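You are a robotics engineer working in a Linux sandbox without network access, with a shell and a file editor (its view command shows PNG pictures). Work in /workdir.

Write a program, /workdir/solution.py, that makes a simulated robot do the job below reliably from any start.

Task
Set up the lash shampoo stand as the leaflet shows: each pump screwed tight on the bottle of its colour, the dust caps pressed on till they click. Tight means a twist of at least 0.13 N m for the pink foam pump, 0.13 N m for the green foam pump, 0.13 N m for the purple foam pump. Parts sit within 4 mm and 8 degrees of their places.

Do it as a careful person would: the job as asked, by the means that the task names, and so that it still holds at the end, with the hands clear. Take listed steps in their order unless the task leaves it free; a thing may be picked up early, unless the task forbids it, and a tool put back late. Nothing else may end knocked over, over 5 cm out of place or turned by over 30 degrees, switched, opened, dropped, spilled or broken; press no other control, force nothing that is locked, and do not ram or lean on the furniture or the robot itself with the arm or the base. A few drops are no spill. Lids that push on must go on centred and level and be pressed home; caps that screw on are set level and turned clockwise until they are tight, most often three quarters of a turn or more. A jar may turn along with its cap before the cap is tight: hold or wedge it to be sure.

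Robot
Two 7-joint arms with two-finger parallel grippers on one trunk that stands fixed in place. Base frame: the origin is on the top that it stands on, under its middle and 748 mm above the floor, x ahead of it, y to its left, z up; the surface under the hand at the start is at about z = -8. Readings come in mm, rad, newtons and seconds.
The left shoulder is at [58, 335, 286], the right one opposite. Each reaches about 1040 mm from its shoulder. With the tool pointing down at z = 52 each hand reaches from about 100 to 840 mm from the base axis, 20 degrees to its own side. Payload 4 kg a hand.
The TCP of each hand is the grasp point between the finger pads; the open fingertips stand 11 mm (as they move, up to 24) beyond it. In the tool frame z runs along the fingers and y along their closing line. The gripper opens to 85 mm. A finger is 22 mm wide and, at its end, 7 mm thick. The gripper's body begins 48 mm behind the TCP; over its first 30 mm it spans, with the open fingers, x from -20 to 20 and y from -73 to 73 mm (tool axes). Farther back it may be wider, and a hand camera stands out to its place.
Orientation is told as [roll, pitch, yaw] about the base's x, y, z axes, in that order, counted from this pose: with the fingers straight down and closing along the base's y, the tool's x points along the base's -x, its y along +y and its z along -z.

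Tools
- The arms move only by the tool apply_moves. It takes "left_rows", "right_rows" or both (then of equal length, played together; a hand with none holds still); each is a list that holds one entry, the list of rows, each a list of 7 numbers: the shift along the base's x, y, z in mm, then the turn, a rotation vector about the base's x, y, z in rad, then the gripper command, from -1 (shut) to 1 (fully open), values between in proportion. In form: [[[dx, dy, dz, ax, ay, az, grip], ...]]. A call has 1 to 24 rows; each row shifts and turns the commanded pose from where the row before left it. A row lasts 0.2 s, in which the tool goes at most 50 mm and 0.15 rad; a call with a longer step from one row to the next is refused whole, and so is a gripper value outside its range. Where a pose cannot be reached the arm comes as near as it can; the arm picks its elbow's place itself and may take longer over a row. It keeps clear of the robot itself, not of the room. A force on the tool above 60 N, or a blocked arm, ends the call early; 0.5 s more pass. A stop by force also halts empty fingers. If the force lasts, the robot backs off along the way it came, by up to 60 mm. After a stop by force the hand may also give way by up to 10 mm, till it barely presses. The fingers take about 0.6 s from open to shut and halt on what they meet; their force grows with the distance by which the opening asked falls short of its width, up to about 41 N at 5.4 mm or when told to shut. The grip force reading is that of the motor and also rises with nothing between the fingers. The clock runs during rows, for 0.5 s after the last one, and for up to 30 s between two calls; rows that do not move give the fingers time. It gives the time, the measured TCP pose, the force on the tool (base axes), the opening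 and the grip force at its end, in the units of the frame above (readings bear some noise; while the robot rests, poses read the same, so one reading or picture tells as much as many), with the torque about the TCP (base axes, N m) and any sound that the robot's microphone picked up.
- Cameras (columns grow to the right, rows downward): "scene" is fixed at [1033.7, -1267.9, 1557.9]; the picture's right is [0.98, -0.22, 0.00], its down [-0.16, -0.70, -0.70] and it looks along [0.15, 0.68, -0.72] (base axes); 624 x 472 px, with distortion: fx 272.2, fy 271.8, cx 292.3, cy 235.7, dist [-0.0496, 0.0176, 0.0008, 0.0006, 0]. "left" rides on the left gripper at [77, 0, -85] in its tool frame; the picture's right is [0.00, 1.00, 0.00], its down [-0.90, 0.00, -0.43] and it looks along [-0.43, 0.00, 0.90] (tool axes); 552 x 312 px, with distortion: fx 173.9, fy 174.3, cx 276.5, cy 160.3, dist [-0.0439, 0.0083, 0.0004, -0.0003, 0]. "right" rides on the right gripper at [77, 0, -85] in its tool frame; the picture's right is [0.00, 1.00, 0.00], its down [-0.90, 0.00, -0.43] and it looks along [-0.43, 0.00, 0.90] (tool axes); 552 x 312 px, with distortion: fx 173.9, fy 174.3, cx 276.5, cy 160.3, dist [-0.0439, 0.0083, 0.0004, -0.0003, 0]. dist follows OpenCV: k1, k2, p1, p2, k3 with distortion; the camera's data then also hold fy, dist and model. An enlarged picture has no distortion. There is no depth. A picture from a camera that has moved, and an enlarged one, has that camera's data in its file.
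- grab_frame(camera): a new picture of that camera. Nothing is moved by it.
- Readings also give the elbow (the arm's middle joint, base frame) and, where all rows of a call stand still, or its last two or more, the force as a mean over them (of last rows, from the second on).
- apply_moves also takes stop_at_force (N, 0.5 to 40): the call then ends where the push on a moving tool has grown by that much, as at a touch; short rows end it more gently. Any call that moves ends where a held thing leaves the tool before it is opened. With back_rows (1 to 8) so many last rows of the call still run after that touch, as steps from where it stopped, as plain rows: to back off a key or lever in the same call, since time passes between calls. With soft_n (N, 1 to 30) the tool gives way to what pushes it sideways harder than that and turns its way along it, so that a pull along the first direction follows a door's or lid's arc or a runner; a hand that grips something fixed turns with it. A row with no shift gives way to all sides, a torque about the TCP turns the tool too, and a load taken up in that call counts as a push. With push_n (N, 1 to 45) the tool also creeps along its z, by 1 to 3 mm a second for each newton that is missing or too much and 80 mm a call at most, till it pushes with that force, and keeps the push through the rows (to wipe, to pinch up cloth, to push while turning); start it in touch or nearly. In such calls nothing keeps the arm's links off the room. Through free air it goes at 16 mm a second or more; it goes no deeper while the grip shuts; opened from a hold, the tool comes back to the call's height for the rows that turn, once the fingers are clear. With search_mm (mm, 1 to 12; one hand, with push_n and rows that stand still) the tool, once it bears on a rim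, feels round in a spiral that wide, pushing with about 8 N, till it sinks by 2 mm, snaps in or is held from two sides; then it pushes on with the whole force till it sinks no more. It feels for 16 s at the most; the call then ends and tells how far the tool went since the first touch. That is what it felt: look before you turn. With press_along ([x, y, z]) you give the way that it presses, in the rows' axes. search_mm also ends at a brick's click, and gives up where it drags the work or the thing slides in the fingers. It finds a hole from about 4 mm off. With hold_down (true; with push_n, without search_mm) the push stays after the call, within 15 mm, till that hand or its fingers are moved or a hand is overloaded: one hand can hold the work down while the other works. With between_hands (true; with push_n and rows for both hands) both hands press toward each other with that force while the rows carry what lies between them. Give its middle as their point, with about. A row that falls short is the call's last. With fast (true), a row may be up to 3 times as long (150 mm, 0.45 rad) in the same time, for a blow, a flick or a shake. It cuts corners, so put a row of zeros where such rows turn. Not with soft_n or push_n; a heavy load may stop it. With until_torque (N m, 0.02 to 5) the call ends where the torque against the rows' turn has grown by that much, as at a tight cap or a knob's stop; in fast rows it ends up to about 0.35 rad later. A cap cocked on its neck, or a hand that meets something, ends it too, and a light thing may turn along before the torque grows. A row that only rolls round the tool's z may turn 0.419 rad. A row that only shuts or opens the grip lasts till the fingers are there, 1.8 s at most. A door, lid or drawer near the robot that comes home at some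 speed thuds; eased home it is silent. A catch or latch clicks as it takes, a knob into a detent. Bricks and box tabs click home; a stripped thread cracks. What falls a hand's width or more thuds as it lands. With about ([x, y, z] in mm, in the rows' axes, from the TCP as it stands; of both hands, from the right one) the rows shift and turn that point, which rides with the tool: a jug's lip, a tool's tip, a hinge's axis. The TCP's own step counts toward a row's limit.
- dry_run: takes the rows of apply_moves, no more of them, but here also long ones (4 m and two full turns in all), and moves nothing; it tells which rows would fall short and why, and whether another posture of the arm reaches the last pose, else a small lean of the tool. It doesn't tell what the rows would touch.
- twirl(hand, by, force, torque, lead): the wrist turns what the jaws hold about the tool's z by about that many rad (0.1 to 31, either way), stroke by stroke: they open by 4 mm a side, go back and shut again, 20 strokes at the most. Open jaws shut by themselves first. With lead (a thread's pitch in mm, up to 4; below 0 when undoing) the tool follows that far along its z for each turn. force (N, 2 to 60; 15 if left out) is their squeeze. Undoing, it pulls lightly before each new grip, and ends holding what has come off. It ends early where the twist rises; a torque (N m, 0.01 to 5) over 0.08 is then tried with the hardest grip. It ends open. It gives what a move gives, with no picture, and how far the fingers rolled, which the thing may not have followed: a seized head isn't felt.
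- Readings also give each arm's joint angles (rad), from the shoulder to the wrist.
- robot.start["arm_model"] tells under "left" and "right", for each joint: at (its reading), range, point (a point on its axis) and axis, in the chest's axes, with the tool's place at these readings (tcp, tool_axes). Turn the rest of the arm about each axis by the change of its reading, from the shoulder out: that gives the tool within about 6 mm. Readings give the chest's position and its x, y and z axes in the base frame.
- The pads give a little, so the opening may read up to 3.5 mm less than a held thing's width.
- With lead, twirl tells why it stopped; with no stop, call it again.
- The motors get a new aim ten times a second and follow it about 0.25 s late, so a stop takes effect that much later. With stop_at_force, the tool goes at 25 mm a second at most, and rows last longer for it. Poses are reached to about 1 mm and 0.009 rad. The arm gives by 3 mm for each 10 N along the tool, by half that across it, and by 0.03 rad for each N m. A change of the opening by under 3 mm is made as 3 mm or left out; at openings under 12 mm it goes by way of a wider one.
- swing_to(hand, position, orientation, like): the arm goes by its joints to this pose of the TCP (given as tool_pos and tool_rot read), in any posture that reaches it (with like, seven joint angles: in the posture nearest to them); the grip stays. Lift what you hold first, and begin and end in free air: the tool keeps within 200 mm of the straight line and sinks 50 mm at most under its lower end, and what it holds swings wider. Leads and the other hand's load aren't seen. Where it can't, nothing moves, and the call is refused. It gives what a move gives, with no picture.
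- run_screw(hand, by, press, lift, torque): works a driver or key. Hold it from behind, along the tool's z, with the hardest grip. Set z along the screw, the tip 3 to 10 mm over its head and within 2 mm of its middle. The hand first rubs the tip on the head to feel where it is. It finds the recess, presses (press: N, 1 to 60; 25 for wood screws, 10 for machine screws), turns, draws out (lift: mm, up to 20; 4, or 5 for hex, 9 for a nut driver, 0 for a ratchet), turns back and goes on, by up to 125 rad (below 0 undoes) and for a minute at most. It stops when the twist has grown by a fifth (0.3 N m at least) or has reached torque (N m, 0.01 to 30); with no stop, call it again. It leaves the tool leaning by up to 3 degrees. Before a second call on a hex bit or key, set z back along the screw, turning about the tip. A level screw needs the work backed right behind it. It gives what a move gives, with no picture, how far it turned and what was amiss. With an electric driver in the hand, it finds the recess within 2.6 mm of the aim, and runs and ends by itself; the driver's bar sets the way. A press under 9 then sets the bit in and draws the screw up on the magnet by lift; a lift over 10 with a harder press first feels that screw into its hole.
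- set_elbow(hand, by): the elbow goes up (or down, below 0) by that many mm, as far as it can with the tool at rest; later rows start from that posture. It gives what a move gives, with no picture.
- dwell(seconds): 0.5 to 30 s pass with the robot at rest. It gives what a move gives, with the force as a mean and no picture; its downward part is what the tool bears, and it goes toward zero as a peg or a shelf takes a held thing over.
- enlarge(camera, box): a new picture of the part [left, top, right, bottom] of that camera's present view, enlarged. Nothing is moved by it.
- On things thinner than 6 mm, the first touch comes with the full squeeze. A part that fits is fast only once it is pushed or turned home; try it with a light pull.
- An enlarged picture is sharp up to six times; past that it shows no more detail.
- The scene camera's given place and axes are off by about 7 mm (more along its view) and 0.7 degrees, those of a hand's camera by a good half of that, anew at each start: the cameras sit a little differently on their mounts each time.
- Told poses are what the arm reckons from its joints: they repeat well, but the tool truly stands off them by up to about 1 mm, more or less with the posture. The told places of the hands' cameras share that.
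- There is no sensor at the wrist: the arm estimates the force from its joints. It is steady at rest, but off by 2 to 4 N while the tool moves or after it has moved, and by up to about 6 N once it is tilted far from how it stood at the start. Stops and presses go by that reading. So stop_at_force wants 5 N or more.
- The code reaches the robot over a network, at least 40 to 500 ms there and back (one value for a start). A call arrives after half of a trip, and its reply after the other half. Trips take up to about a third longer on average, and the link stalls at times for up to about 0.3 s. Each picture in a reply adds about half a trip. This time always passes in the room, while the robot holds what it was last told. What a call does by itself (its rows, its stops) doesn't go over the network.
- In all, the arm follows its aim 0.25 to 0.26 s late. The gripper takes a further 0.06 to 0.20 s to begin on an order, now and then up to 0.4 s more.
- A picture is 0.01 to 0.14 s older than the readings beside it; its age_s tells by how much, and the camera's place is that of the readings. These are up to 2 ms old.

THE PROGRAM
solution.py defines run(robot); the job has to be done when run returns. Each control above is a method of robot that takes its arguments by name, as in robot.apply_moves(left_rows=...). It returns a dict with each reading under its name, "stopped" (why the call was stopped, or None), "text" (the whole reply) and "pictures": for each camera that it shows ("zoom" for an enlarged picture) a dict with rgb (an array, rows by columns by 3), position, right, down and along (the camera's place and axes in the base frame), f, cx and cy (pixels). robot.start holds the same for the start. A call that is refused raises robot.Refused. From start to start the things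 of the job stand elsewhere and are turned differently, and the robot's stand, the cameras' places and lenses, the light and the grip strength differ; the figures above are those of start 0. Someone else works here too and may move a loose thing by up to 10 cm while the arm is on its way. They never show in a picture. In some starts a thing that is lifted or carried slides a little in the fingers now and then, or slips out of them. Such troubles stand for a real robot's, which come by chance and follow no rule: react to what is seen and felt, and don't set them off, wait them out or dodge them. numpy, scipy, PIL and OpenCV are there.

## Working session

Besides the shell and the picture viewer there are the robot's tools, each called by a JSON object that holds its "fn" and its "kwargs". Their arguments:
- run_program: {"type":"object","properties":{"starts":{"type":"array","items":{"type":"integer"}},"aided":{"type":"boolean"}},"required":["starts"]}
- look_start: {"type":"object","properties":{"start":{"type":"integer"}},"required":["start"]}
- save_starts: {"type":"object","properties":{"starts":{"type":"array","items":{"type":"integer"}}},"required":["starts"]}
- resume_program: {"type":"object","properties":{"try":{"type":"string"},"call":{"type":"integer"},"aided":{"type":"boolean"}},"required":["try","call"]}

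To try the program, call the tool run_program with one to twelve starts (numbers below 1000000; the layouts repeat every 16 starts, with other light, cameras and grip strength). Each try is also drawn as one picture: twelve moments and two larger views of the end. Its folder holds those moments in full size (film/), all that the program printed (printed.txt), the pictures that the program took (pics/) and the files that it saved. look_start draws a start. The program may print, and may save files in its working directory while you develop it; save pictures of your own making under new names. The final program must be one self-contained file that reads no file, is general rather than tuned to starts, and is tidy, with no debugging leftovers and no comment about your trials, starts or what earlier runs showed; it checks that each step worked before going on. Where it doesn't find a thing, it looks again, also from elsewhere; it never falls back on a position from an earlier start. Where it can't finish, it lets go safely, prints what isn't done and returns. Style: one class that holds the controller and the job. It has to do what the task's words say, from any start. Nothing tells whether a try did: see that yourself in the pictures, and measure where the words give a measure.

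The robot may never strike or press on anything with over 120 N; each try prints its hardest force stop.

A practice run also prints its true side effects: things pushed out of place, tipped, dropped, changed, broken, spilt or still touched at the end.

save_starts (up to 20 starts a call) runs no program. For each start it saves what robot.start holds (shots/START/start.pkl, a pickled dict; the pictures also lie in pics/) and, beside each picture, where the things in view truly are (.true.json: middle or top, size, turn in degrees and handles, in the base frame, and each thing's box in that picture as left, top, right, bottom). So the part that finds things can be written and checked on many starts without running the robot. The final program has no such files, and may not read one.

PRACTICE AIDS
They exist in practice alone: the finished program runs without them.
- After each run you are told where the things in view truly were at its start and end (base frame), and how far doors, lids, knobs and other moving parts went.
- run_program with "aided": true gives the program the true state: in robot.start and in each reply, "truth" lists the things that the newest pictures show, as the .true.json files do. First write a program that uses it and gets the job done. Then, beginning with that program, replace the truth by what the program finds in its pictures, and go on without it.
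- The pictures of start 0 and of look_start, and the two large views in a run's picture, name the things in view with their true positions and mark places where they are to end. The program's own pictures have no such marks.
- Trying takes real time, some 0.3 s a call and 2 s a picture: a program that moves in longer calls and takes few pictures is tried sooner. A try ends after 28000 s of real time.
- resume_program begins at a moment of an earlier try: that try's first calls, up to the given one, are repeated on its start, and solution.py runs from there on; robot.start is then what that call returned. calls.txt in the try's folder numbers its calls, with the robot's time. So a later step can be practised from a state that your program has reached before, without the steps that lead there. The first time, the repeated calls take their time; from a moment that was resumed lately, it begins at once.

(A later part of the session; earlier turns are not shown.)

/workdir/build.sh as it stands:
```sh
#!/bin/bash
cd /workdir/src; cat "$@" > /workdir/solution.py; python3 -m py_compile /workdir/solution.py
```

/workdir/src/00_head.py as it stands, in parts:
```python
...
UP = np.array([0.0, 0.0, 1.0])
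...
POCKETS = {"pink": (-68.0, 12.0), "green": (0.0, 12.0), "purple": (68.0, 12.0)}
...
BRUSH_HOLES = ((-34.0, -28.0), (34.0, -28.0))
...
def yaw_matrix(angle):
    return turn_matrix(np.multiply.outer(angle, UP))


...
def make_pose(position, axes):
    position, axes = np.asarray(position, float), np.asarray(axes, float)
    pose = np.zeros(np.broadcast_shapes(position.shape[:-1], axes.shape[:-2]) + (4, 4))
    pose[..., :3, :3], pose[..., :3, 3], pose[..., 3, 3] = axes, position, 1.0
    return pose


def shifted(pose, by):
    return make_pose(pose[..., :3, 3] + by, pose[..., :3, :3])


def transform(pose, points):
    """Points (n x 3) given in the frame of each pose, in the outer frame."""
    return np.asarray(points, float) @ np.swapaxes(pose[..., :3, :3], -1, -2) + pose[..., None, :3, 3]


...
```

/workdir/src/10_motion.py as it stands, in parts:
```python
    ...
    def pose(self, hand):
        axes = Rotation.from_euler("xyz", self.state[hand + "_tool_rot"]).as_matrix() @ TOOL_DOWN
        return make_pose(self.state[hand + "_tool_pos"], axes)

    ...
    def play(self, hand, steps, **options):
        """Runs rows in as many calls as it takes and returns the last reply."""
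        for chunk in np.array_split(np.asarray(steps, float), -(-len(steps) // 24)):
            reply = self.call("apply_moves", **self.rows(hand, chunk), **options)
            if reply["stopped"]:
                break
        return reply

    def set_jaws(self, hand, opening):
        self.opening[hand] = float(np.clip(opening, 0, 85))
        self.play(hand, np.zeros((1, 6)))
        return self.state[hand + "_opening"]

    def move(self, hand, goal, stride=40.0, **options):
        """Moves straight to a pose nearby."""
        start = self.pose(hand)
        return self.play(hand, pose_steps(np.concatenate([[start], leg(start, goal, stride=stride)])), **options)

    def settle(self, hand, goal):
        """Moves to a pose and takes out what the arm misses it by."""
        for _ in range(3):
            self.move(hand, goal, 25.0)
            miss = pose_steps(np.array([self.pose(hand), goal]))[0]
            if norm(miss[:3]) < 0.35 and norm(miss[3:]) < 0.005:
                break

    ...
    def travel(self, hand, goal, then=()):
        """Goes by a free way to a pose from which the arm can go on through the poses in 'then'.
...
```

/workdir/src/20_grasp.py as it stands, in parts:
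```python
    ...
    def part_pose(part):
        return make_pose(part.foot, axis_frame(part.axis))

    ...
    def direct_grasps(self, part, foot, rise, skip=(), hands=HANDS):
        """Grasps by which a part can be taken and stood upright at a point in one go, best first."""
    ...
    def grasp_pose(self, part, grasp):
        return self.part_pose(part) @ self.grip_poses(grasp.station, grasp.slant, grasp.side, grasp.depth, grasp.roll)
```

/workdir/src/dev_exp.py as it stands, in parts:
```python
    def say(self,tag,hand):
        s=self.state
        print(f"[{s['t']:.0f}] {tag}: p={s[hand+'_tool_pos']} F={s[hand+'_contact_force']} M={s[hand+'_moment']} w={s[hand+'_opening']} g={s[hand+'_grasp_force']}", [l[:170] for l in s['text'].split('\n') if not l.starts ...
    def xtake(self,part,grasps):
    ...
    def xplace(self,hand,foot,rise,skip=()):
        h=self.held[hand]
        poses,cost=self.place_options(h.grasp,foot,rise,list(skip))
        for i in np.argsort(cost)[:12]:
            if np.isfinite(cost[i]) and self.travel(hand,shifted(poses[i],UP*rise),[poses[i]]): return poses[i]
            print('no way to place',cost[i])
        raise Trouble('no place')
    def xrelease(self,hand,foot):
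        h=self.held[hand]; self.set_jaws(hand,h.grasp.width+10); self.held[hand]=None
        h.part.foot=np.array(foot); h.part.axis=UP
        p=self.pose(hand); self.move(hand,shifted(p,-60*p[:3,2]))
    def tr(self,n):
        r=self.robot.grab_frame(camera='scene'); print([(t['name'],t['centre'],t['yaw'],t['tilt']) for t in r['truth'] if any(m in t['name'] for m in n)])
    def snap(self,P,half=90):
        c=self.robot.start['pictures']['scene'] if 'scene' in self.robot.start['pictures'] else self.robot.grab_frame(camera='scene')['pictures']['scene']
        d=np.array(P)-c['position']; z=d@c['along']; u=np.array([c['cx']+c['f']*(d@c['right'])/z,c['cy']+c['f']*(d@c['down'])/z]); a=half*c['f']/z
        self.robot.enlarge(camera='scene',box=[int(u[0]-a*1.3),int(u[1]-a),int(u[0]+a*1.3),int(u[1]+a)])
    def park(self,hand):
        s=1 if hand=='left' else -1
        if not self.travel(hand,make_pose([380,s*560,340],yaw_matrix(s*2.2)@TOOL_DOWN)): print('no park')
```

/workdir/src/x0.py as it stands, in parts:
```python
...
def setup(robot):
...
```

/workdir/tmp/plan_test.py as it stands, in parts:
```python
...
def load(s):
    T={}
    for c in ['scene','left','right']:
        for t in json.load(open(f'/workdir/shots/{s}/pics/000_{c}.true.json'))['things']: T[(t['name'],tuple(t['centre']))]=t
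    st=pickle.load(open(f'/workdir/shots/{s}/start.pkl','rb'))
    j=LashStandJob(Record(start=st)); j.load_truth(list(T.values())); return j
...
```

```bash
cd /workdir && tail -2 runs/022_start0/calls.txt; cat > src/x1.py <<'EOF'

def run(robot):
    j=setup(robot); j.opening['left']=52; j.opening['right']=40
    np.set_printoptions(precision=1,suppress=True,linewidth=200)
    j.parts=[p for p in j.parts if not(p.kind=='pump' and p.colour=='green')]
    p=[p for p in j.parts if p.kind=='pump' and p.colour=='pink'][0]; p.foot=np.array([442,13.7,11.5]); p.axis=UP
    h='right'; j.move(h,shifted(j.pose(h),UP*70)); j.park('left')
    cap=[c for c in j.parts if c.kind=='cap'][0]; foot=p.foot+UP*86.5
    g=j.direct_grasps(cap,foot,45,[p],hands=['right'])[0]; goal=j.grasp_pose(cap,g); print(np.degrees(g.slant))
    j.opening[h]=48; assert j.travel(h,shifted(goal,-60*goal[:3,2]),[goal]); j.robot.grab_frame(camera=h); j.settle(h,goal)
    for w in(36.5,33.5,30.5):
        j.set_jaws(h,w); j.say('shut',h)
    j.held[h]=Record(part=cap,in_hand=np.linalg.inv(j.pose(h))@j.part_pose(cap),grasp=g,upright=True); cap.foot=None
    j.move(h,shifted(j.pose(h),UP*45)); j.robot.grab_frame(camera=h)
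    goal=j.xplace(h,foot,45,[p]); j.settle(h,shifted(goal,UP*35)); j.robot.grab_frame(camera=h)
    j.move(h,shifted(goal,-UP*3),stop_at_force=6); j.say('on',h); print('height',j.pose(h)[2,3]-goal[2,3]); j.tr(['cap'])
    j.set_jaws(h,46); j.say('open',h); j.held[h]=None; j.move(h,shifted(j.pose(h),UP*45)); j.tr(['cap']); j.snap(foot,60)
    j.set_jaws(h,12); q=j.pose(h); q[2,3]=foot[2]+34+24.4+10; j.move(h,q)
    j.move(h,shifted(q,-UP*14),stop_at_force=5); j.say('touch',h)
    for P in (5,10,15,20,25,30,35,40):
        j.play(h,np.zeros((3,6)),push_n=P); j.say('push',h)
    j.move(h,shifted(j.pose(h),UP*60)); j.tr(['cap','pink f']); j.snap(foot,60)
EOF
./build.sh 00_head.py 10_motion.py 20_grasp.py dev_truth.py dev_exp.py x0.py x1.py
```

```text
283 332.5 s grab_frame
284 332.6 s enlarge
```

{"fn": "resume_program", "kwargs": {"try": "022_start0", "call": 282, "aided": true}}

```text
start 0: the program ran to its end; ended at 376 s after 42 calls; force stops 0; side effects: none; picture: runs/023_start0/film.png
truly, at the start (base frame, mm): foamer stand middle [460.0, -53.0, 8.0], turned -64.0 degrees; pink foamer bottle middle [366.0, -166.0, 45.0], turned 146.0 degrees; green foamer bottle middle [418.0, -305.0, 45.0], turned 46.0 degrees; purple foamer bottle middle [239.0, -175.0, 45.0], turned -148.0 degrees; cleansing brush middle [252.0, -246.0, 47.0], turned 49.0 degrees; cleansing brush middle [305.0, -185.0, 47.0], turned 49.0 degrees; pink foam pump middle [783.0, 386.0, 10.0], turned -159.0 degrees; clear dust cap middle [645.0, 1.0, 9.0], turned 4.0 degrees; green foam pump middle [546.0, 381.0, 10.0], turned -48.0 degrees; clear dust cap middle [742.0, 120.0, 15.0], turned 68.0 degrees; purple foam pump middle [641.0, 204.0, 16.0], turned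 -23.0 degrees; clear dust cap middle [781.0, 159.0, 15.0], turned 126.0 degrees; pump tray middle [673.0, 182.0, 33.0], turned 48.0 degrees; bottle tray middle [324.0, -255.0, 7.0], turned 49.0 degrees; lash shampoo stand leaflet middle [253.0, 150.0, 124.0], turned 43.0 degrees; pink staff t-shirt middle [344.0, 597.0, 40.0], its own corners (two of the hem, then the upper outer ends) [[420.0, 541.0, 0.0], [324.0, 590.0, -2.0], [490.0, 640.0, 8.0], [356.0, 507.0, -2.0]], the middle of its top edge [283.0, 695.0, 1.0], 12% lying open
truly, at the end (base frame, mm): foamer stand middle [461.0, -52.0, 8.0], turned -65.0 degrees; pink foamer bottle middle [443.0, 15.0, 47.0], turned -50.0 degrees; green foamer bottle middle [472.0, -48.0, 47.0], turned 30.0 degrees; purple foamer bottle middle [500.0, -109.0, 47.0], turned 72.0 degrees; cleansing brush middle [252.0, -246.0, 47.0], turned 49.0 degrees; cleansing brush middle [305.0, -185.0, 47.0], turned 49.0 degrees; pink foam pump middle [443.0, 15.0, 69.0], turned -95.0 degrees; clear dust cap middle [443.0, 15.0, 115.0], turned -6.0 degrees; green foam pump middle [499.0, 253.0, 17.0], turned -96.0 degrees; purple foam pump middle [641.0, 204.0, 16.0], turned -22.0 degrees; lash shampoo stand leaflet middle [253.0, 150.0, 124.0], turned 43.0 degrees; pink staff t-shirt middle [344.0, 597.0, 40.0], its own corners (two of the hem, then the upper outer ends) [[420.0, 541.0, 0.0], [324.0, 590.0, -2.0], [490.0, 640.0, 8.0], [356.0, 507.0, -2.0]], the middle of its top edge [283.0, 695.0, 1.0], 12% lying open; linen tub middle [353.0, 620.0, 34.0], turned 48.0 degrees; pump tray middle [673.0, 182.0, 33.0], turned 48.0 degrees; bottle tray middle [324.0, -255.0, 7.0], turned 49.0 degrees
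0.0
[347] shut: p=[645.2, 1.1, 23.7] F=[-1.0, 1.4, -0.4] M=[-0.22, -0.11, 0.0] w=36.9 g=0.0 []
[349] shut: p=[645.2, 1.1, 23.8] F=[-0.9, 1.4, -0.4] M=[-0.22, -0.11, 0.0] w=34.7 g=2.0 []
[350] shut: p=[645.2, 1.1, 23.8] F=[-0.9, 1.4, -0.2] M=[-0.21, -0.09, 0.0] w=34.7 g=21.5 []
[359] on: p=[442.5, 14.5, 129.7] F=[-0.4, 1.2, -1.8] M=[-0.14, -0.13, -0.06] w=34.7 g=21.8 ['heard: snap', "stopped in row 2 (right hand): the force on the tool changed by as much as was asked; the commanded pose now lies on the row's line, as far along as the tool got"]
height 0.6999999999999886
[('clear dust cap', [442.0, 14.0, 115.0], -6.0, 0)]
[360] open: p=[441.6, 13.5, 130.7] F=[-0.7, 1.1, -1.2] M=[-0.18, -0.05, -0.04] w=45.6 g=0.1 []
[('clear dust cap', [442.0, 14.0, 115.0], -6.0, 0)]
[365] touch: p=[442.5, 14.2, 155.9] F=[-0.3, 0.8, 0.7] M=[-0.17, 0.06, 0.05] w=12.1 g=0.1 ["stopped in row 1 (right hand): the force on the tool changed by as much as was asked; the commanded pose now lies on the row's line, as far along as the tool got"]
[366] push: p=[442.4, 14.5, 155.8] F=[-0.2, -0.1, 5.4] M=[-0.17, 0.05, 0.03] w=12.1 g=0.1 []
[368] push: p=[442.5, 14.7, 155.7] F=[-0.8, -0.6, 10.0] M=[-0.21, 0.07, -0.02] w=12.1 g=0.3 []
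[369] push: p=[442.5, 14.5, 155.6] F=[-1.4, -1.0, 15.0] M=[-0.18, 0.11, -0.03] w=12.1 g=0.1 []
[370] push: p=[442.8, 15.4, 155.4] F=[-2.3, -1.7, 20.0] M=[-0.21, 0.19, -0.02] w=12.1 g=0.6 []
[371] push: p=[443.3, 15.8, 155.4] F=[-3.1, -2.1, 25.0] M=[-0.29, 0.27, 0.03] w=12.1 g=0.9 []
[372] push: p=[443.4, 16.2, 155.2] F=[-3.4, -3.1, 30.0] M=[-0.3, 0.27, 0.06] w=12.4 g=1.0 []
[374] push: p=[443.7, 16.5, 155.2] F=[-4.2, -3.9, 34.8] M=[-0.31, 0.31, 0.07] w=12.4 g=2.1 []
[375] push: p=[443.6, 16.3, 155.1] F=[-5.0, -4.1, 39.9] M=[-0.33, 0.33, 0.08] w=12.4 g=2.4 []
[('pink foamer bottle', [443.0, 15.0, 47.0], -50.0, 0), ('pink foam pump', [443.0, 15.0, 69.0], -95.0, 0), ('clear dust cap', [443.0, 15.0, 115.0], -6.0, 0)]
```

```bash
cd /workdir && ls runs/023_start0/pics/*.png; tail -2 runs/023_start0/calls.txt; python3 mont.py tmp/m.png 2 1.0 $(ls runs/023_start0/pics/*right.png runs/023_start0/pics/*zoom.png)
cat > src/x1.py <<'EOF'

def run(robot):
    j=setup(robot); j.opening['left']=52; j.opening['right']=12
    np.set_printoptions(precision=1,suppress=True,linewidth=200)
    j.stand=make_pose([461,-52.3,24],yaw_matrix(np.radians(-64.7)))
    j.parts=[p for p in j.parts if not(p.kind=='pump' and p.colour=='green')]
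    for p in j.parts:
        if p.kind=='pump': p.foot=transform(j.stand,[(*POCKETS[p.colour],-12.5)])[0]; p.axis=UP
    for k,br in enumerate([c for c in j.parts if c.kind=='brush']):
        foot=transform(j.stand,[(*BRUSH_HOLES[k],-24)])[0]
        G=j.direct_grasps(br,foot,45,['stand']); print([(g.hand,round(np.degrees(g.slant)),round(g.cost,1)) for g in G[:8]])
        h=j.xtake(br,G); j.robot.grab_frame(camera=h)
        goal=j.xplace(h,foot,45,['stand']); j.settle(h,shifted(goal,UP*29+np.array([k*1.5,0,0]))); j.robot.grab_frame(camera=h); j.tr(['brush','foamer stand'])
        j.move(h,shifted(goal,-UP*8),stop_at_force=6); j.say('in',h); print('height',j.pose(h)[2,3]-goal[2,3])
        if j.pose(h)[2,3]-goal[2,3]>15:
            j.play(h,np.zeros((3,6)),push_n=8,search_mm=4); j.say('search',h); print(j.state['text'][-300:]); print('height',j.pose(h)[2,3]-goal[2,3])
            j.play(h,np.zeros((3,6)),push_n=1)
        j.xrelease(h,foot); j.tr(['brush','foamer stand']); j.snap(foot+UP*50,80)
EOF
./build.sh 00_head.py 10_motion.py 20_grasp.py dev_truth.py dev_exp.py x0.py x1.py
```

```text
runs/023_start0/pics/336_right.png
runs/023_start0/pics/344_right.png
runs/023_start0/pics/351_right.png
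runs/023_start0/pics/353_scene.png
runs/023_start0/pics/356_scene.png
runs/023_start0/pics/357_scene.png
runs/023_start0/pics/358_zoom.png
runs/023_start0/pics/371_scene.png
runs/023_start0/pics/372_scene.png
runs/023_start0/pics/373_zoom.png
323 375.9 s grab_frame
324 376.0 s enlarge
```

View /workdir/tmp/m.png

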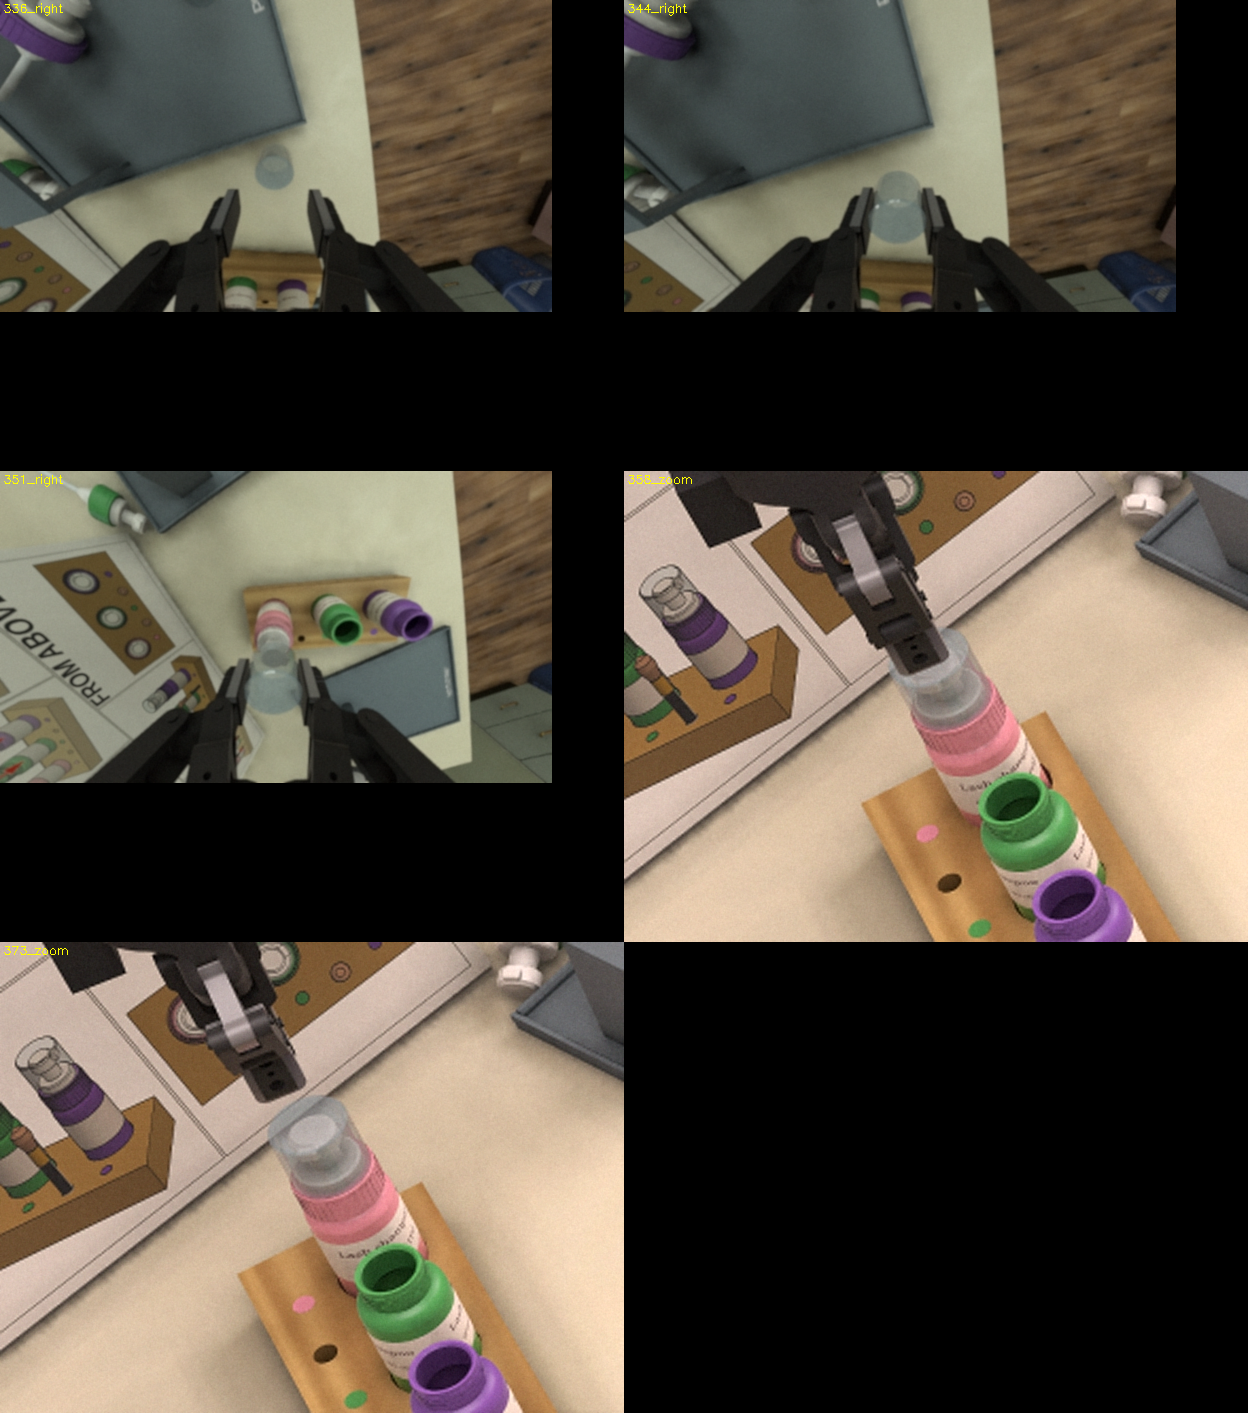

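{"fn": "resume_program", "kwargs": {"try": "023_start0", "call": 322, "aided": true}}

```text
start 0: the program crashed; ended at 383 s after 79 calls; force stops 0; side effects: none; picture: runs/024_start0/film.png
truly, at the start (base frame, mm): foamer stand middle [460.0, -53.0, 8.0], turned -64.0 degrees; pink foamer bottle middle [366.0, -166.0, 45.0], turned 146.0 degrees; green foamer bottle middle [418.0, -305.0, 45.0], turned 46.0 degrees; purple foamer bottle middle [239.0, -175.0, 45.0], turned -148.0 degrees; cleansing brush middle [252.0, -246.0, 47.0], turned 49.0 degrees; cleansing brush middle [305.0, -185.0, 47.0], turned 49.0 degrees; pink foam pump middle [783.0, 386.0, 10.0], turned -159.0 degrees; clear dust cap middle [645.0, 1.0, 9.0], turned 4.0 degrees; green foam pump middle [546.0, 381.0, 10.0], turned -48.0 degrees; clear dust cap middle [742.0, 120.0, 15.0], turned 68.0 degrees; purple foam pump middle [641.0, 204.0, 16.0], turned -23.0 degrees; clear dust cap middle [781.0, 159.0, 15.0], turned 126.0 degrees; pump tray middle [673.0, 182.0, 33.0], turned 48.0 degrees; bottle tray middle [324.0, -255.0, 7.0], turned 49.0 degrees; lash shampoo stand leaflet middle [253.0, 150.0, 124.0], turned 43.0 degrees; pink staff t-shirt middle [344.0, 597.0, 40.0], its own corners (two of the hem, then the upper outer ends) [[420.0, 541.0, 0.0], [324.0, 590.0, -2.0], [490.0, 640.0, 8.0], [356.0, 507.0, -2.0]], the middle of its top edge [283.0, 695.0, 1.0], 12% lying open
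truly, at the end (base frame, mm): foamer stand middle [461.0, -52.0, 8.0], turned -65.0 degrees; pink foamer bottle middle [443.0, 15.0, 47.0], turned -50.0 degrees; green foamer bottle middle [472.0, -48.0, 47.0], turned 30.0 degrees; purple foamer bottle middle [500.0, -109.0, 47.0], turned 72.0 degrees; cleansing brush middle [252.0, -246.0, 47.0], turned 49.0 degrees; cleansing brush middle [305.0, -185.0, 47.0], turned 49.0 degrees; pink foam pump middle [443.0, 15.0, 69.0], turned -95.0 degrees; clear dust cap middle [443.0, 15.0, 115.0], turned -6.0 degrees; green foam pump middle [499.0, 253.0, 17.0], turned -96.0 degrees; purple foam pump middle [641.0, 204.0, 16.0], turned -22.0 degrees; lash shampoo stand leaflet middle [253.0, 150.0, 124.0], turned 43.0 degrees; pink staff t-shirt middle [344.0, 597.0, 40.0], its own corners (two of the hem, then the upper outer ends) [[420.0, 541.0, 0.0], [324.0, 590.0, -2.0], [490.0, 640.0, 8.0], [356.0, 507.0, -2.0]], the middle of its top edge [283.0, 695.0, 1.0], 12% lying open; linen tub middle [353.0, 620.0, 34.0], turned 48.0 degrees; pump tray middle [673.0, 182.0, 33.0], turned 48.0 degrees; bottle tray middle [324.0, -255.0, 7.0], turned 49.0 degrees
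[('left', 12, np.float64(1.9)), ('left', 12, np.float64(1.9)), ('left', 12, np.float64(1.9)), ('left', 12, np.float64(1.9)), ('left', 12, np.float64(1.9)), ('left', 12, np.float64(1.9)), ('left', 12, np.float64(1.9)), ('left', 12, np.float64(1.9))]
no way 1.8690849547733965
no way 1.8690849547733965
no way 1.8720981033518502
no way 1.8746284976365768
no way 1.8746284976365768
no way 1.8763776812824748
no way 1.877098395816715
no way 1.877098395816715
no way 1.877344002698451
no way 1.877344002698451
no way 1.8780271086990463
no way 1.8785667148785254
no way 1.8785667148785254
no way 1.879276126478475
no way 1.8793145270124156
no way 1.8793145270124156
no way 1.8810482906153647
no way 1.8810482906153647
no way 1.8818711048578272
no way 1.8818711048578272
Traceback (most recent call last):
  File "solution.py", line 534, in run
    h=j.xtake(br,G); j.robot.grab_frame(camera=h)
  File "solution.py", line 485, in xtake
    else: raise Trouble('no grasp')
          ^^^^^^^^^^^^^^^^^^^^^^^^^
<run_path>.Trouble: no grasp
```

```bash
cd /workdir && sed -i "s/    for k,br in enumerate/    j.park('right')\n    for k,br in enumerate/; s/G=j.direct_grasps(br,foot,45,\['stand'\])/G=j.direct_grasps(br,foot,45,['stand'],hands=['right'])/" src/x1.py && ./build.sh 00_head.py 10_motion.py 20_grasp.py dev_truth.py dev_exp.py x0.py x1.py
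```

```text
(no output)
```

{"fn": "resume_program", "kwargs": {"try": "023_start0", "call": 322, "aided": true}}

```text
start 0: the program ran to its end; ended at 438 s after 48 calls; force stops 0; side effects: none; picture: runs/025_start0/film.png
truly, at the start (base frame, mm): foamer stand middle [460.0, -53.0, 8.0], turned -64.0 degrees; pink foamer bottle middle [366.0, -166.0, 45.0], turned 146.0 degrees; green foamer bottle middle [418.0, -305.0, 45.0], turned 46.0 degrees; purple foamer bottle middle [239.0, -175.0, 45.0], turned -148.0 degrees; cleansing brush middle [252.0, -246.0, 47.0], turned 49.0 degrees; cleansing brush middle [305.0, -185.0, 47.0], turned 49.0 degrees; pink foam pump middle [783.0, 386.0, 10.0], turned -159.0 degrees; clear dust cap middle [645.0, 1.0, 9.0], turned 4.0 degrees; green foam pump middle [546.0, 381.0, 10.0], turned -48.0 degrees; clear dust cap middle [742.0, 120.0, 15.0], turned 68.0 degrees; purple foam pump middle [641.0, 204.0, 16.0], turned -23.0 degrees; clear dust cap middle [781.0, 159.0, 15.0], turned 126.0 degrees; pump tray middle [673.0, 182.0, 33.0], turned 48.0 degrees; bottle tray middle [324.0, -255.0, 7.0], turned 49.0 degrees; lash shampoo stand leaflet middle [253.0, 150.0, 124.0], turned 43.0 degrees; pink staff t-shirt middle [344.0, 597.0, 40.0], its own corners (two of the hem, then the upper outer ends) [[420.0, 541.0, 0.0], [324.0, 590.0, -2.0], [490.0, 640.0, 8.0], [356.0, 507.0, -2.0]], the middle of its top edge [283.0, 695.0, 1.0], 12% lying open
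truly, at the end (base frame, mm): foamer stand middle [464.0, -52.0, 8.0], turned -62.0 degrees; pink foamer bottle middle [443.0, 14.0, 47.0], turned -47.0 degrees; green foamer bottle middle [475.0, -47.0, 47.0], turned 33.0 degrees; purple foamer bottle middle [506.0, -108.0, 47.0], turned 74.0 degrees; cleansing brush middle [423.0, -35.0, 49.0], turned -149.0 degrees; cleansing brush middle [454.0, -95.0, 49.0], turned -87.0 degrees; pink foam pump middle [443.0, 14.0, 69.0], turned -93.0 degrees; clear dust cap middle [443.0, 14.0, 115.0], turned -3.0 degrees; green foam pump middle [499.0, 253.0, 17.0], turned -96.0 degrees; purple foam pump middle [641.0, 204.0, 16.0], turned -22.0 degrees; bottle tray middle [324.0, -255.0, 7.0], turned 49.0 degrees; pink staff t-shirt middle [344.0, 597.0, 40.0], its own corners (two of the hem, then the upper outer ends) [[420.0, 541.0, 0.0], [324.0, 590.0, -2.0], [490.0, 640.0, 8.0], [356.0, 507.0, -2.0]], the middle of its top edge [283.0, 695.0, 1.0], 12% lying open; lash shampoo stand leaflet middle [253.0, 150.0, 124.0], turned 43.0 degrees; linen tub middle [353.0, 620.0, 34.0], turned 48.0 degrees; pump tray middle [673.0, 182.0, 33.0], turned 48.0 degrees
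t: p=[252.9, -244.9, 65.9] F=[-1.3, 0.2, -1.1] M=[-0.13, -0.07, 0.35] w=12.4 g=39.9 []
[391] lifted: p=[253.4, -245.2, 111.3] F=[0.1, 1.2, -1.2] M=[-0.25, 0.04, 0.25] w=12.4 g=39.3 []
[('foamer stand', [461.0, -52.0, 8.0], -65.0, 0), ('cleansing brush', [419.0, -34.0, 77.0], -151.0, 0)]
[405] in: p=[418.8, -33.9, 67.9] F=[-1.5, 1.1, 1.1] M=[-0.23, 0.0, -0.12] w=12.4 g=39.8 ["stopped in row 2 (right hand): the force on the tool changed by as much as was asked; the commanded pose now lies on the row's line, as far along as the tool got"]
height 0.41872725414440026
[('foamer stand', [460.0, -53.0, 8.0], -64.0, 0), ('cleansing brush', [419.0, -34.0, 49.0], -151.0, 0)]
[('right', 12, np.float64(2.3)), ('right', 12, np.float64(2.3)), ('right', 12, np.float64(2.3)), ('right', 12, np.float64(2.4)), ('right', 12, np.float64(2.4)), ('right', 12, np.float64(2.4)), ('right', 12, np.float64(2.4)), ('right', 12, np.float64(2.4))]
brush None right 12.000000000000002 1 6.0 345.0 2.263640247981343
[413] down: p=[305.8, -185.4, 65.9] F=[-1.0, 0.4, -0.7] M=[0.05, -0.05, 0.04] w=20.5 g=0.1 []
[415] shut: p=[306.5, -185.4, 65.6] F=[-0.5, 0.3, -0.6] M=[-0.02, 0.07, 0.08] w=12.7 g=39.6 []
[416] lifted: p=[306.3, -185.1, 112.2] F=[-0.4, -0.7, -0.7] M=[0.06, 0.15, -0.02] w=12.7 g=38.7 []
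[('foamer stand', [460.0, -53.0, 8.0], -64.0, 0), ('cleansing brush', [419.0, -34.0, 49.0], -151.0, 0), ('cleansing brush', [452.0, -96.0, 78.0], -86.0, 0)]
[425] in: p=[450.5, -95.5, 91.6] F=[-1.0, 0.9, -0.6] M=[-0.12, -0.19, -0.17] w=12.7 g=39.6 ["stopped in row 1 (right hand): the force on the tool changed by as much as was asked; the commanded pose now lies on the row's line, as far along as the tool got"]
height 23.731114395597146
[435] search: p=[455.8, -95.4, 67.5] F=[-1.5, 0.5, -0.9] M=[-0.19, -0.02, -0.15] w=12.7 g=38.9 ['the right tool went since the first touch: [4.4, -0.6, -24.1]', 'stopped in row 3 (right hand): it sank and bears again, or is held from two sides; the commanded pose is now the measured one']
.014, -4.189]
the right tool went since the first touch: [4.4, -0.6, -24.1]
chest position: [-0.2, 0.1, 285.8]
chest axes: [[1.0, 0.0, 0.0], [0.0, 1.0, 0.0], [0.0, 0.0, 1.0]]
stopped in row 3 (right hand): it sank and bears again, or is held from two sides; the commanded pose is now the measured one
height -0.36888560440284834
[('foamer stand', [464.0, -52.0, 8.0], -62.0, 0), ('cleansing brush', [423.0, -35.0, 49.0], -149.0, 0), ('cleansing brush', [456.0, -95.0, 49.0], -87.0, 1)]
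```

```bash
cd /workdir && cat > tmp/lay.py <<'EOF'
import json,glob,numpy as np,cv2,os
S=[0,1,2,3,4,5,6,7,8,9,10,11,28,13,30,15]
M=np.full((4*330,4*300,3),255,np.uint8)
for k,s in enumerate(S):
    T={}
    for c in ['scene','left','right']:
        for t in json.load(open(f'shots/{s}/pics/000_{c}.true.json'))['things']: T[(t['name'],tuple(t['centre']))]=t
    im=np.full((330,300,3),255,np.uint8)
    P=lambda p:(int(30+p[0]/4.2),int(200-p[1]/4.8*1.143))
    for t in T.values():
        n=t['name']; c=t['centre']
        if 'size' not in t or c[2]<-100: continue
        col=(0,0,0)
        for key,v in dict(pink=(180,105,255),green=(0,160,0),purple=(160,0,120),cap=(255,150,0),brush=(0,140,255),stand=(0,90,160),leaflet=(0,0,255)).items():
            if key in n: col=v
        a=np.radians(t.get('yaw',0)); R=np.array([[np.cos(a),-np.sin(a)],[np.sin(a),np.cos(a)]])
        if 'pump' in n and 'tray' not in n: cv2.drawMarker(im,P(c),col,cv2.MARKER_TILTED_CROSS,12,2); continue
        q=np.array([[-1,-1],[1,-1],[1,1],[-1,1]])*np.array(t['size'][:2])/2@R.T+c[:2]
        cv2.polylines(im,[np.array([P(p) for p in q])],True,col,1); cv2.line(im,P(q[0]),P(q[1]),col,2)
    for y in(330,-330): cv2.circle(im,P((60,y)),6,(90,90,90),-1)
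    cv2.putText(im,str(s),(5,15),0,0.5,(0,0,0),1); cv2.rectangle(im,(0,0),(299,329),(200,200,200))
    M[k//4*330:k//4*330+330,k%4*300:k%4*300+300]=im
cv2.imwrite('tmp/m.png',M)
A={}
for d in glob.glob('shots/*'):
    for c in ['scene','left','right']:
        for t in json.load(open(f'{d}/pics/000_{c}.true.json'))['things']:
            for k in('foamer bottle','foam pump','dust cap','cleansing brush','foamer stand','leaflet','pump tray','bottle tray','linen tub'):
                if k in t['name']: A.setdefault(k,[]).append(t['centre'])
for k,v in A.items(): print(k,np.min(v,0),np.max(v,0))
EOF
python3 tmp/lay.py
```

```text
foamer stand [434. -72.   7.] [652. 344.  15.]
foamer bottle [ 142. -404.   44.] [806. 112.  52.]
cleansing brush [ 173. -291.   46.] [637.  84.  54.]
foam pump [427.   0.  10.] [968. 709.  31.]
dust cap [585. -31.   9.] [833. 645.  22.]
leaflet [233.  92. 124.] [338. 206. 131.]
bottle tray [ 245. -305.    6.] [ 553. -171.   14.]
pump tray [557.  91.  32.] [745. 624.  40.]
linen tub [325. 659.  36.] [325. 659.  36.]
```

View /workdir/tmp/m.png

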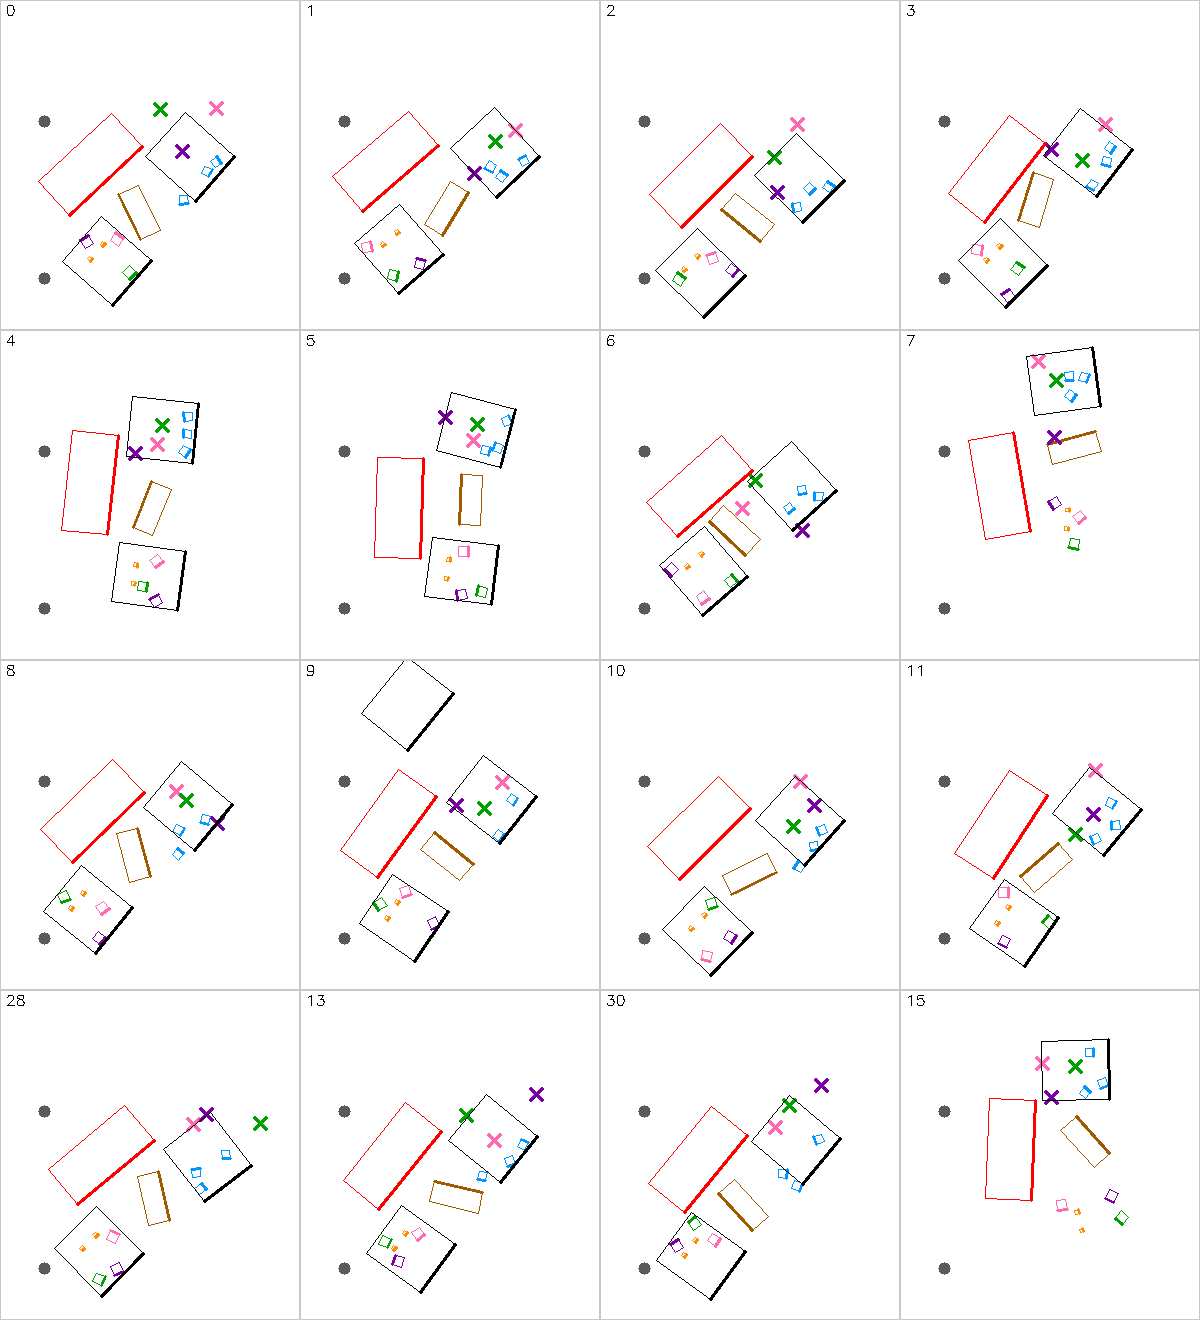

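```bash
cd /workdir && for f in $(ls runs/00[2-6]*/pics/*zoom.json | head -40); do python3 -c "
import json,sys
d=json.load(open('$f'))
if d['f']!=0 and d['position'][2]<900: print('$f',d)"; done | head -4; grep -h "foam pump" -A0 shots/7/pics/000_scene.true.json | head -0; python3 - <<'EOF'
import json
for s in (7,23):
  for t in json.load(open(f'/workdir/shots/{s}/pics/000_scene.true.json'))['things']:
    if 'pump' in t['name'] or 'stand' in t['name']: print(s,t)
EOF
df -h /workdir | tail -1
```

```text
runs/003_start0/pics/004_zoom.json {'position': [436.9, 267.4, 365.2], 'right': [0.0006, 1.0, 0.0025], 'down': [0.9027, -0.0016, 0.4303], 'along': [0.4303, 0.0019, -0.9027], 'f': 415.0, 'cx': 317.6, 'cy': 401.0, 'age_s': 0.029}
runs/003_start0/pics/005_zoom.json {'position': [436.9, 267.3, 365.2], 'right': [0.0006, 1.0, 0.0024], 'down': [0.9027, -0.0015, 0.4302], 'along': [0.4302, 0.0019, -0.9027], 'f': 382.0, 'cx': 347.6, 'cy': 135.2, 'age_s': 0.05}
runs/003_start0/pics/006_zoom.json {'position': [436.9, 267.3, 365.2], 'right': [0.0005, 1.0, 0.0024], 'down': [0.9027, -0.0015, 0.4302], 'along': [0.4302, 0.0019, -0.9027], 'f': 488.2, 'cx': 765.2, 'cy': 357.9, 'age_s': 0.036}
runs/003_start0/pics/007_zoom.json {'position': [436.9, 267.3, 365.2], 'right': [0.0005, 1.0, 0.0024], 'down': [0.9027, -0.0015, 0.4302], 'along': [0.4302, 0.0019, -0.9027], 'f': 163.9, 'cx': 276.0, 'cy': 160.5, 'age_s': 0.023}
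7 {'name': 'foamer stand', 'centre': [606.0, 344.0, 12.0], 'size': [210.0, 90.0, 32.0], 'yaw': -165.0, 'tilt': 0, 'foot_top_z': [-4.0, 28.0], 'box': [216, 255, 251, 272]}
7 {'name': 'pink foam pump', 'centre': [456.0, 709.0, 27.0], 'size': [37.0, 37.0, 115.0], 'yaw': 78.0, 'tilt': 106, 'foot_top_z': [-9.0, 64.0]}
7 {'name': 'green foam pump', 'centre': [530.0, 626.0, 21.0], 'size': [37.0, 37.0, 115.0], 'yaw': -168.0, 'tilt': 90, 'foot_top_z': [2.0, 40.0], 'box': [245, 230, 252, 240]}
7 {'name': 'purple foam pump', 'centre': [524.0, 389.0, 14.0], 'size': [37.0, 37.0, 115.0], 'yaw': 101.0, 'tilt': 90, 'foot_top_z': [-7.0, 36.0], 'box': [220, 252, 236, 257]}
7 {'name': 'pump tray', 'centre': [561.0, 624.0, 37.0], 'size': [250.0, 280.0, 82.0], 'yaw': 98.0, 'tilt': 0, 'foot_top_z': [-4.0, 78.0], 'box': [226, 219, 276, 254]}
7 {'name': 'lash shampoo stand leaflet', 'centre': [292.0, 184.0, 129.0], 'size': [420.0, 193.0, 265.0], 'yaw': 100.0, 'tilt': 0, 'foot_top_z': [-4.0, 262.0], 'box': [142, 213, 210, 291]}
23 {'name': 'foamer stand', 'centre': [606.0, 344.0, 12.0], 'size': [210.0, 90.0, 32.0], 'yaw': -165.0, 'tilt': 0, 'foot_top_z': [-4.0, 28.0], 'box': [219, 250, 253, 266]}
23 {'name': 'pink foam pump', 'centre': [427.0, 684.0, 28.0], 'size': [37.0, 37.0, 115.0], 'yaw': 30.0, 'tilt': 106, 'foot_top_z': [-13.0, 69.0]}
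23 {'name': 'green foam pump', 'centre': [535.0, 627.0, 21.0], 'size': [37.0, 37.0, 115.0], 'yaw': 13.0, 'tilt': 90, 'foot_top_z': [-1.0, 43.0], 'box': [249, 226, 256, 236]}
23 {'name': 'purple foam pump', 'centre': [543.0, 403.0, 22.0], 'size': [37.0, 37.0, 115.0], 'yaw': 136.0, 'tilt': 106, 'foot_top_z': [-19.0, 63.0], 'box': [226, 246, 242, 252]}
23 {'name': 'pump tray', 'centre': [561.0, 624.0, 37.0], 'size': [250.0, 280.0, 82.0], 'yaw': 98.0, 'tilt': 0, 'foot_top_z': [-4.0, 78.0], 'box': [230, 215, 278, 250]}
23 {'name': 'lash shampoo stand leaflet', 'centre': [292.0, 184.0, 129.0], 'size': [420.0, 193.0, 265.0], 'yaw': 100.0, 'tilt': 0, 'foot_top_z': [-4.0, 262.0], 'box': [149, 209, 215, 282]}
/dev/vda        252G  1.7G   80G   3% /Exception ignored on flushing sys.stdout:
BrokenPipeError: [Errno 32] Broken pipe
Exception ignored on flushing sys.stdout:
BrokenPipeError: [Errno 32] Broken pipe
Exception ignored on flushing sys.stdout:
BrokenPipeError: [Errno 32] Broken pipe
Exception ignored on flushing sys.stdout:
BrokenPipeError: [Errno 32] Broken pipe
Exception ignored on flushing sys.stdout:
BrokenPipeError: [Errno 32] Broken pipe
Exception ignored on flushing sys.stdout:
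BrokenPipeError: [Errno 32] Broken pipe
Exception ignored on flushing sys.stdout:
BrokenPipeError: [Errno 32] Broken pipe
Exception ignored on flushing sys.stdout:
BrokenPipeError: [Errno 32] Broken pipe
Exception ignored on flushing sys.stdout:
BrokenPipeError: [Errno 32] Broken pipe
Exception ignored on flushing sys.stdout:
BrokenPipeError: [Errno 32] Broken pipe
Exception ignored on flushing sys.stdout:
BrokenPipeError: [Errno 32] Broken pipe
Exception ignored on flushing sys.stdout:
BrokenPipeError: [Errno 32] Broken pipe
Exception ignored on flushing sys.stdout:
BrokenPipeError: [Errno 32] Broken pipe
Exception ignored on flushing sys.stdout:
BrokenPipeError: [Errno 32] Broken pipe
Exception ignored on flushing sys.stdout:
BrokenPipeError: [Errno 32] Broken pipe
Exception ignored on flushing sys.stdout:
BrokenPipeError: [Errno 32] Broken pipe
Exception ignored on flushing sys.stdout:
BrokenPipeError: [Errno 32] Broken pipe
Exception ignored on flushing sys.stdout:
BrokenPipeError: [Errno 32] Broken pipe
```

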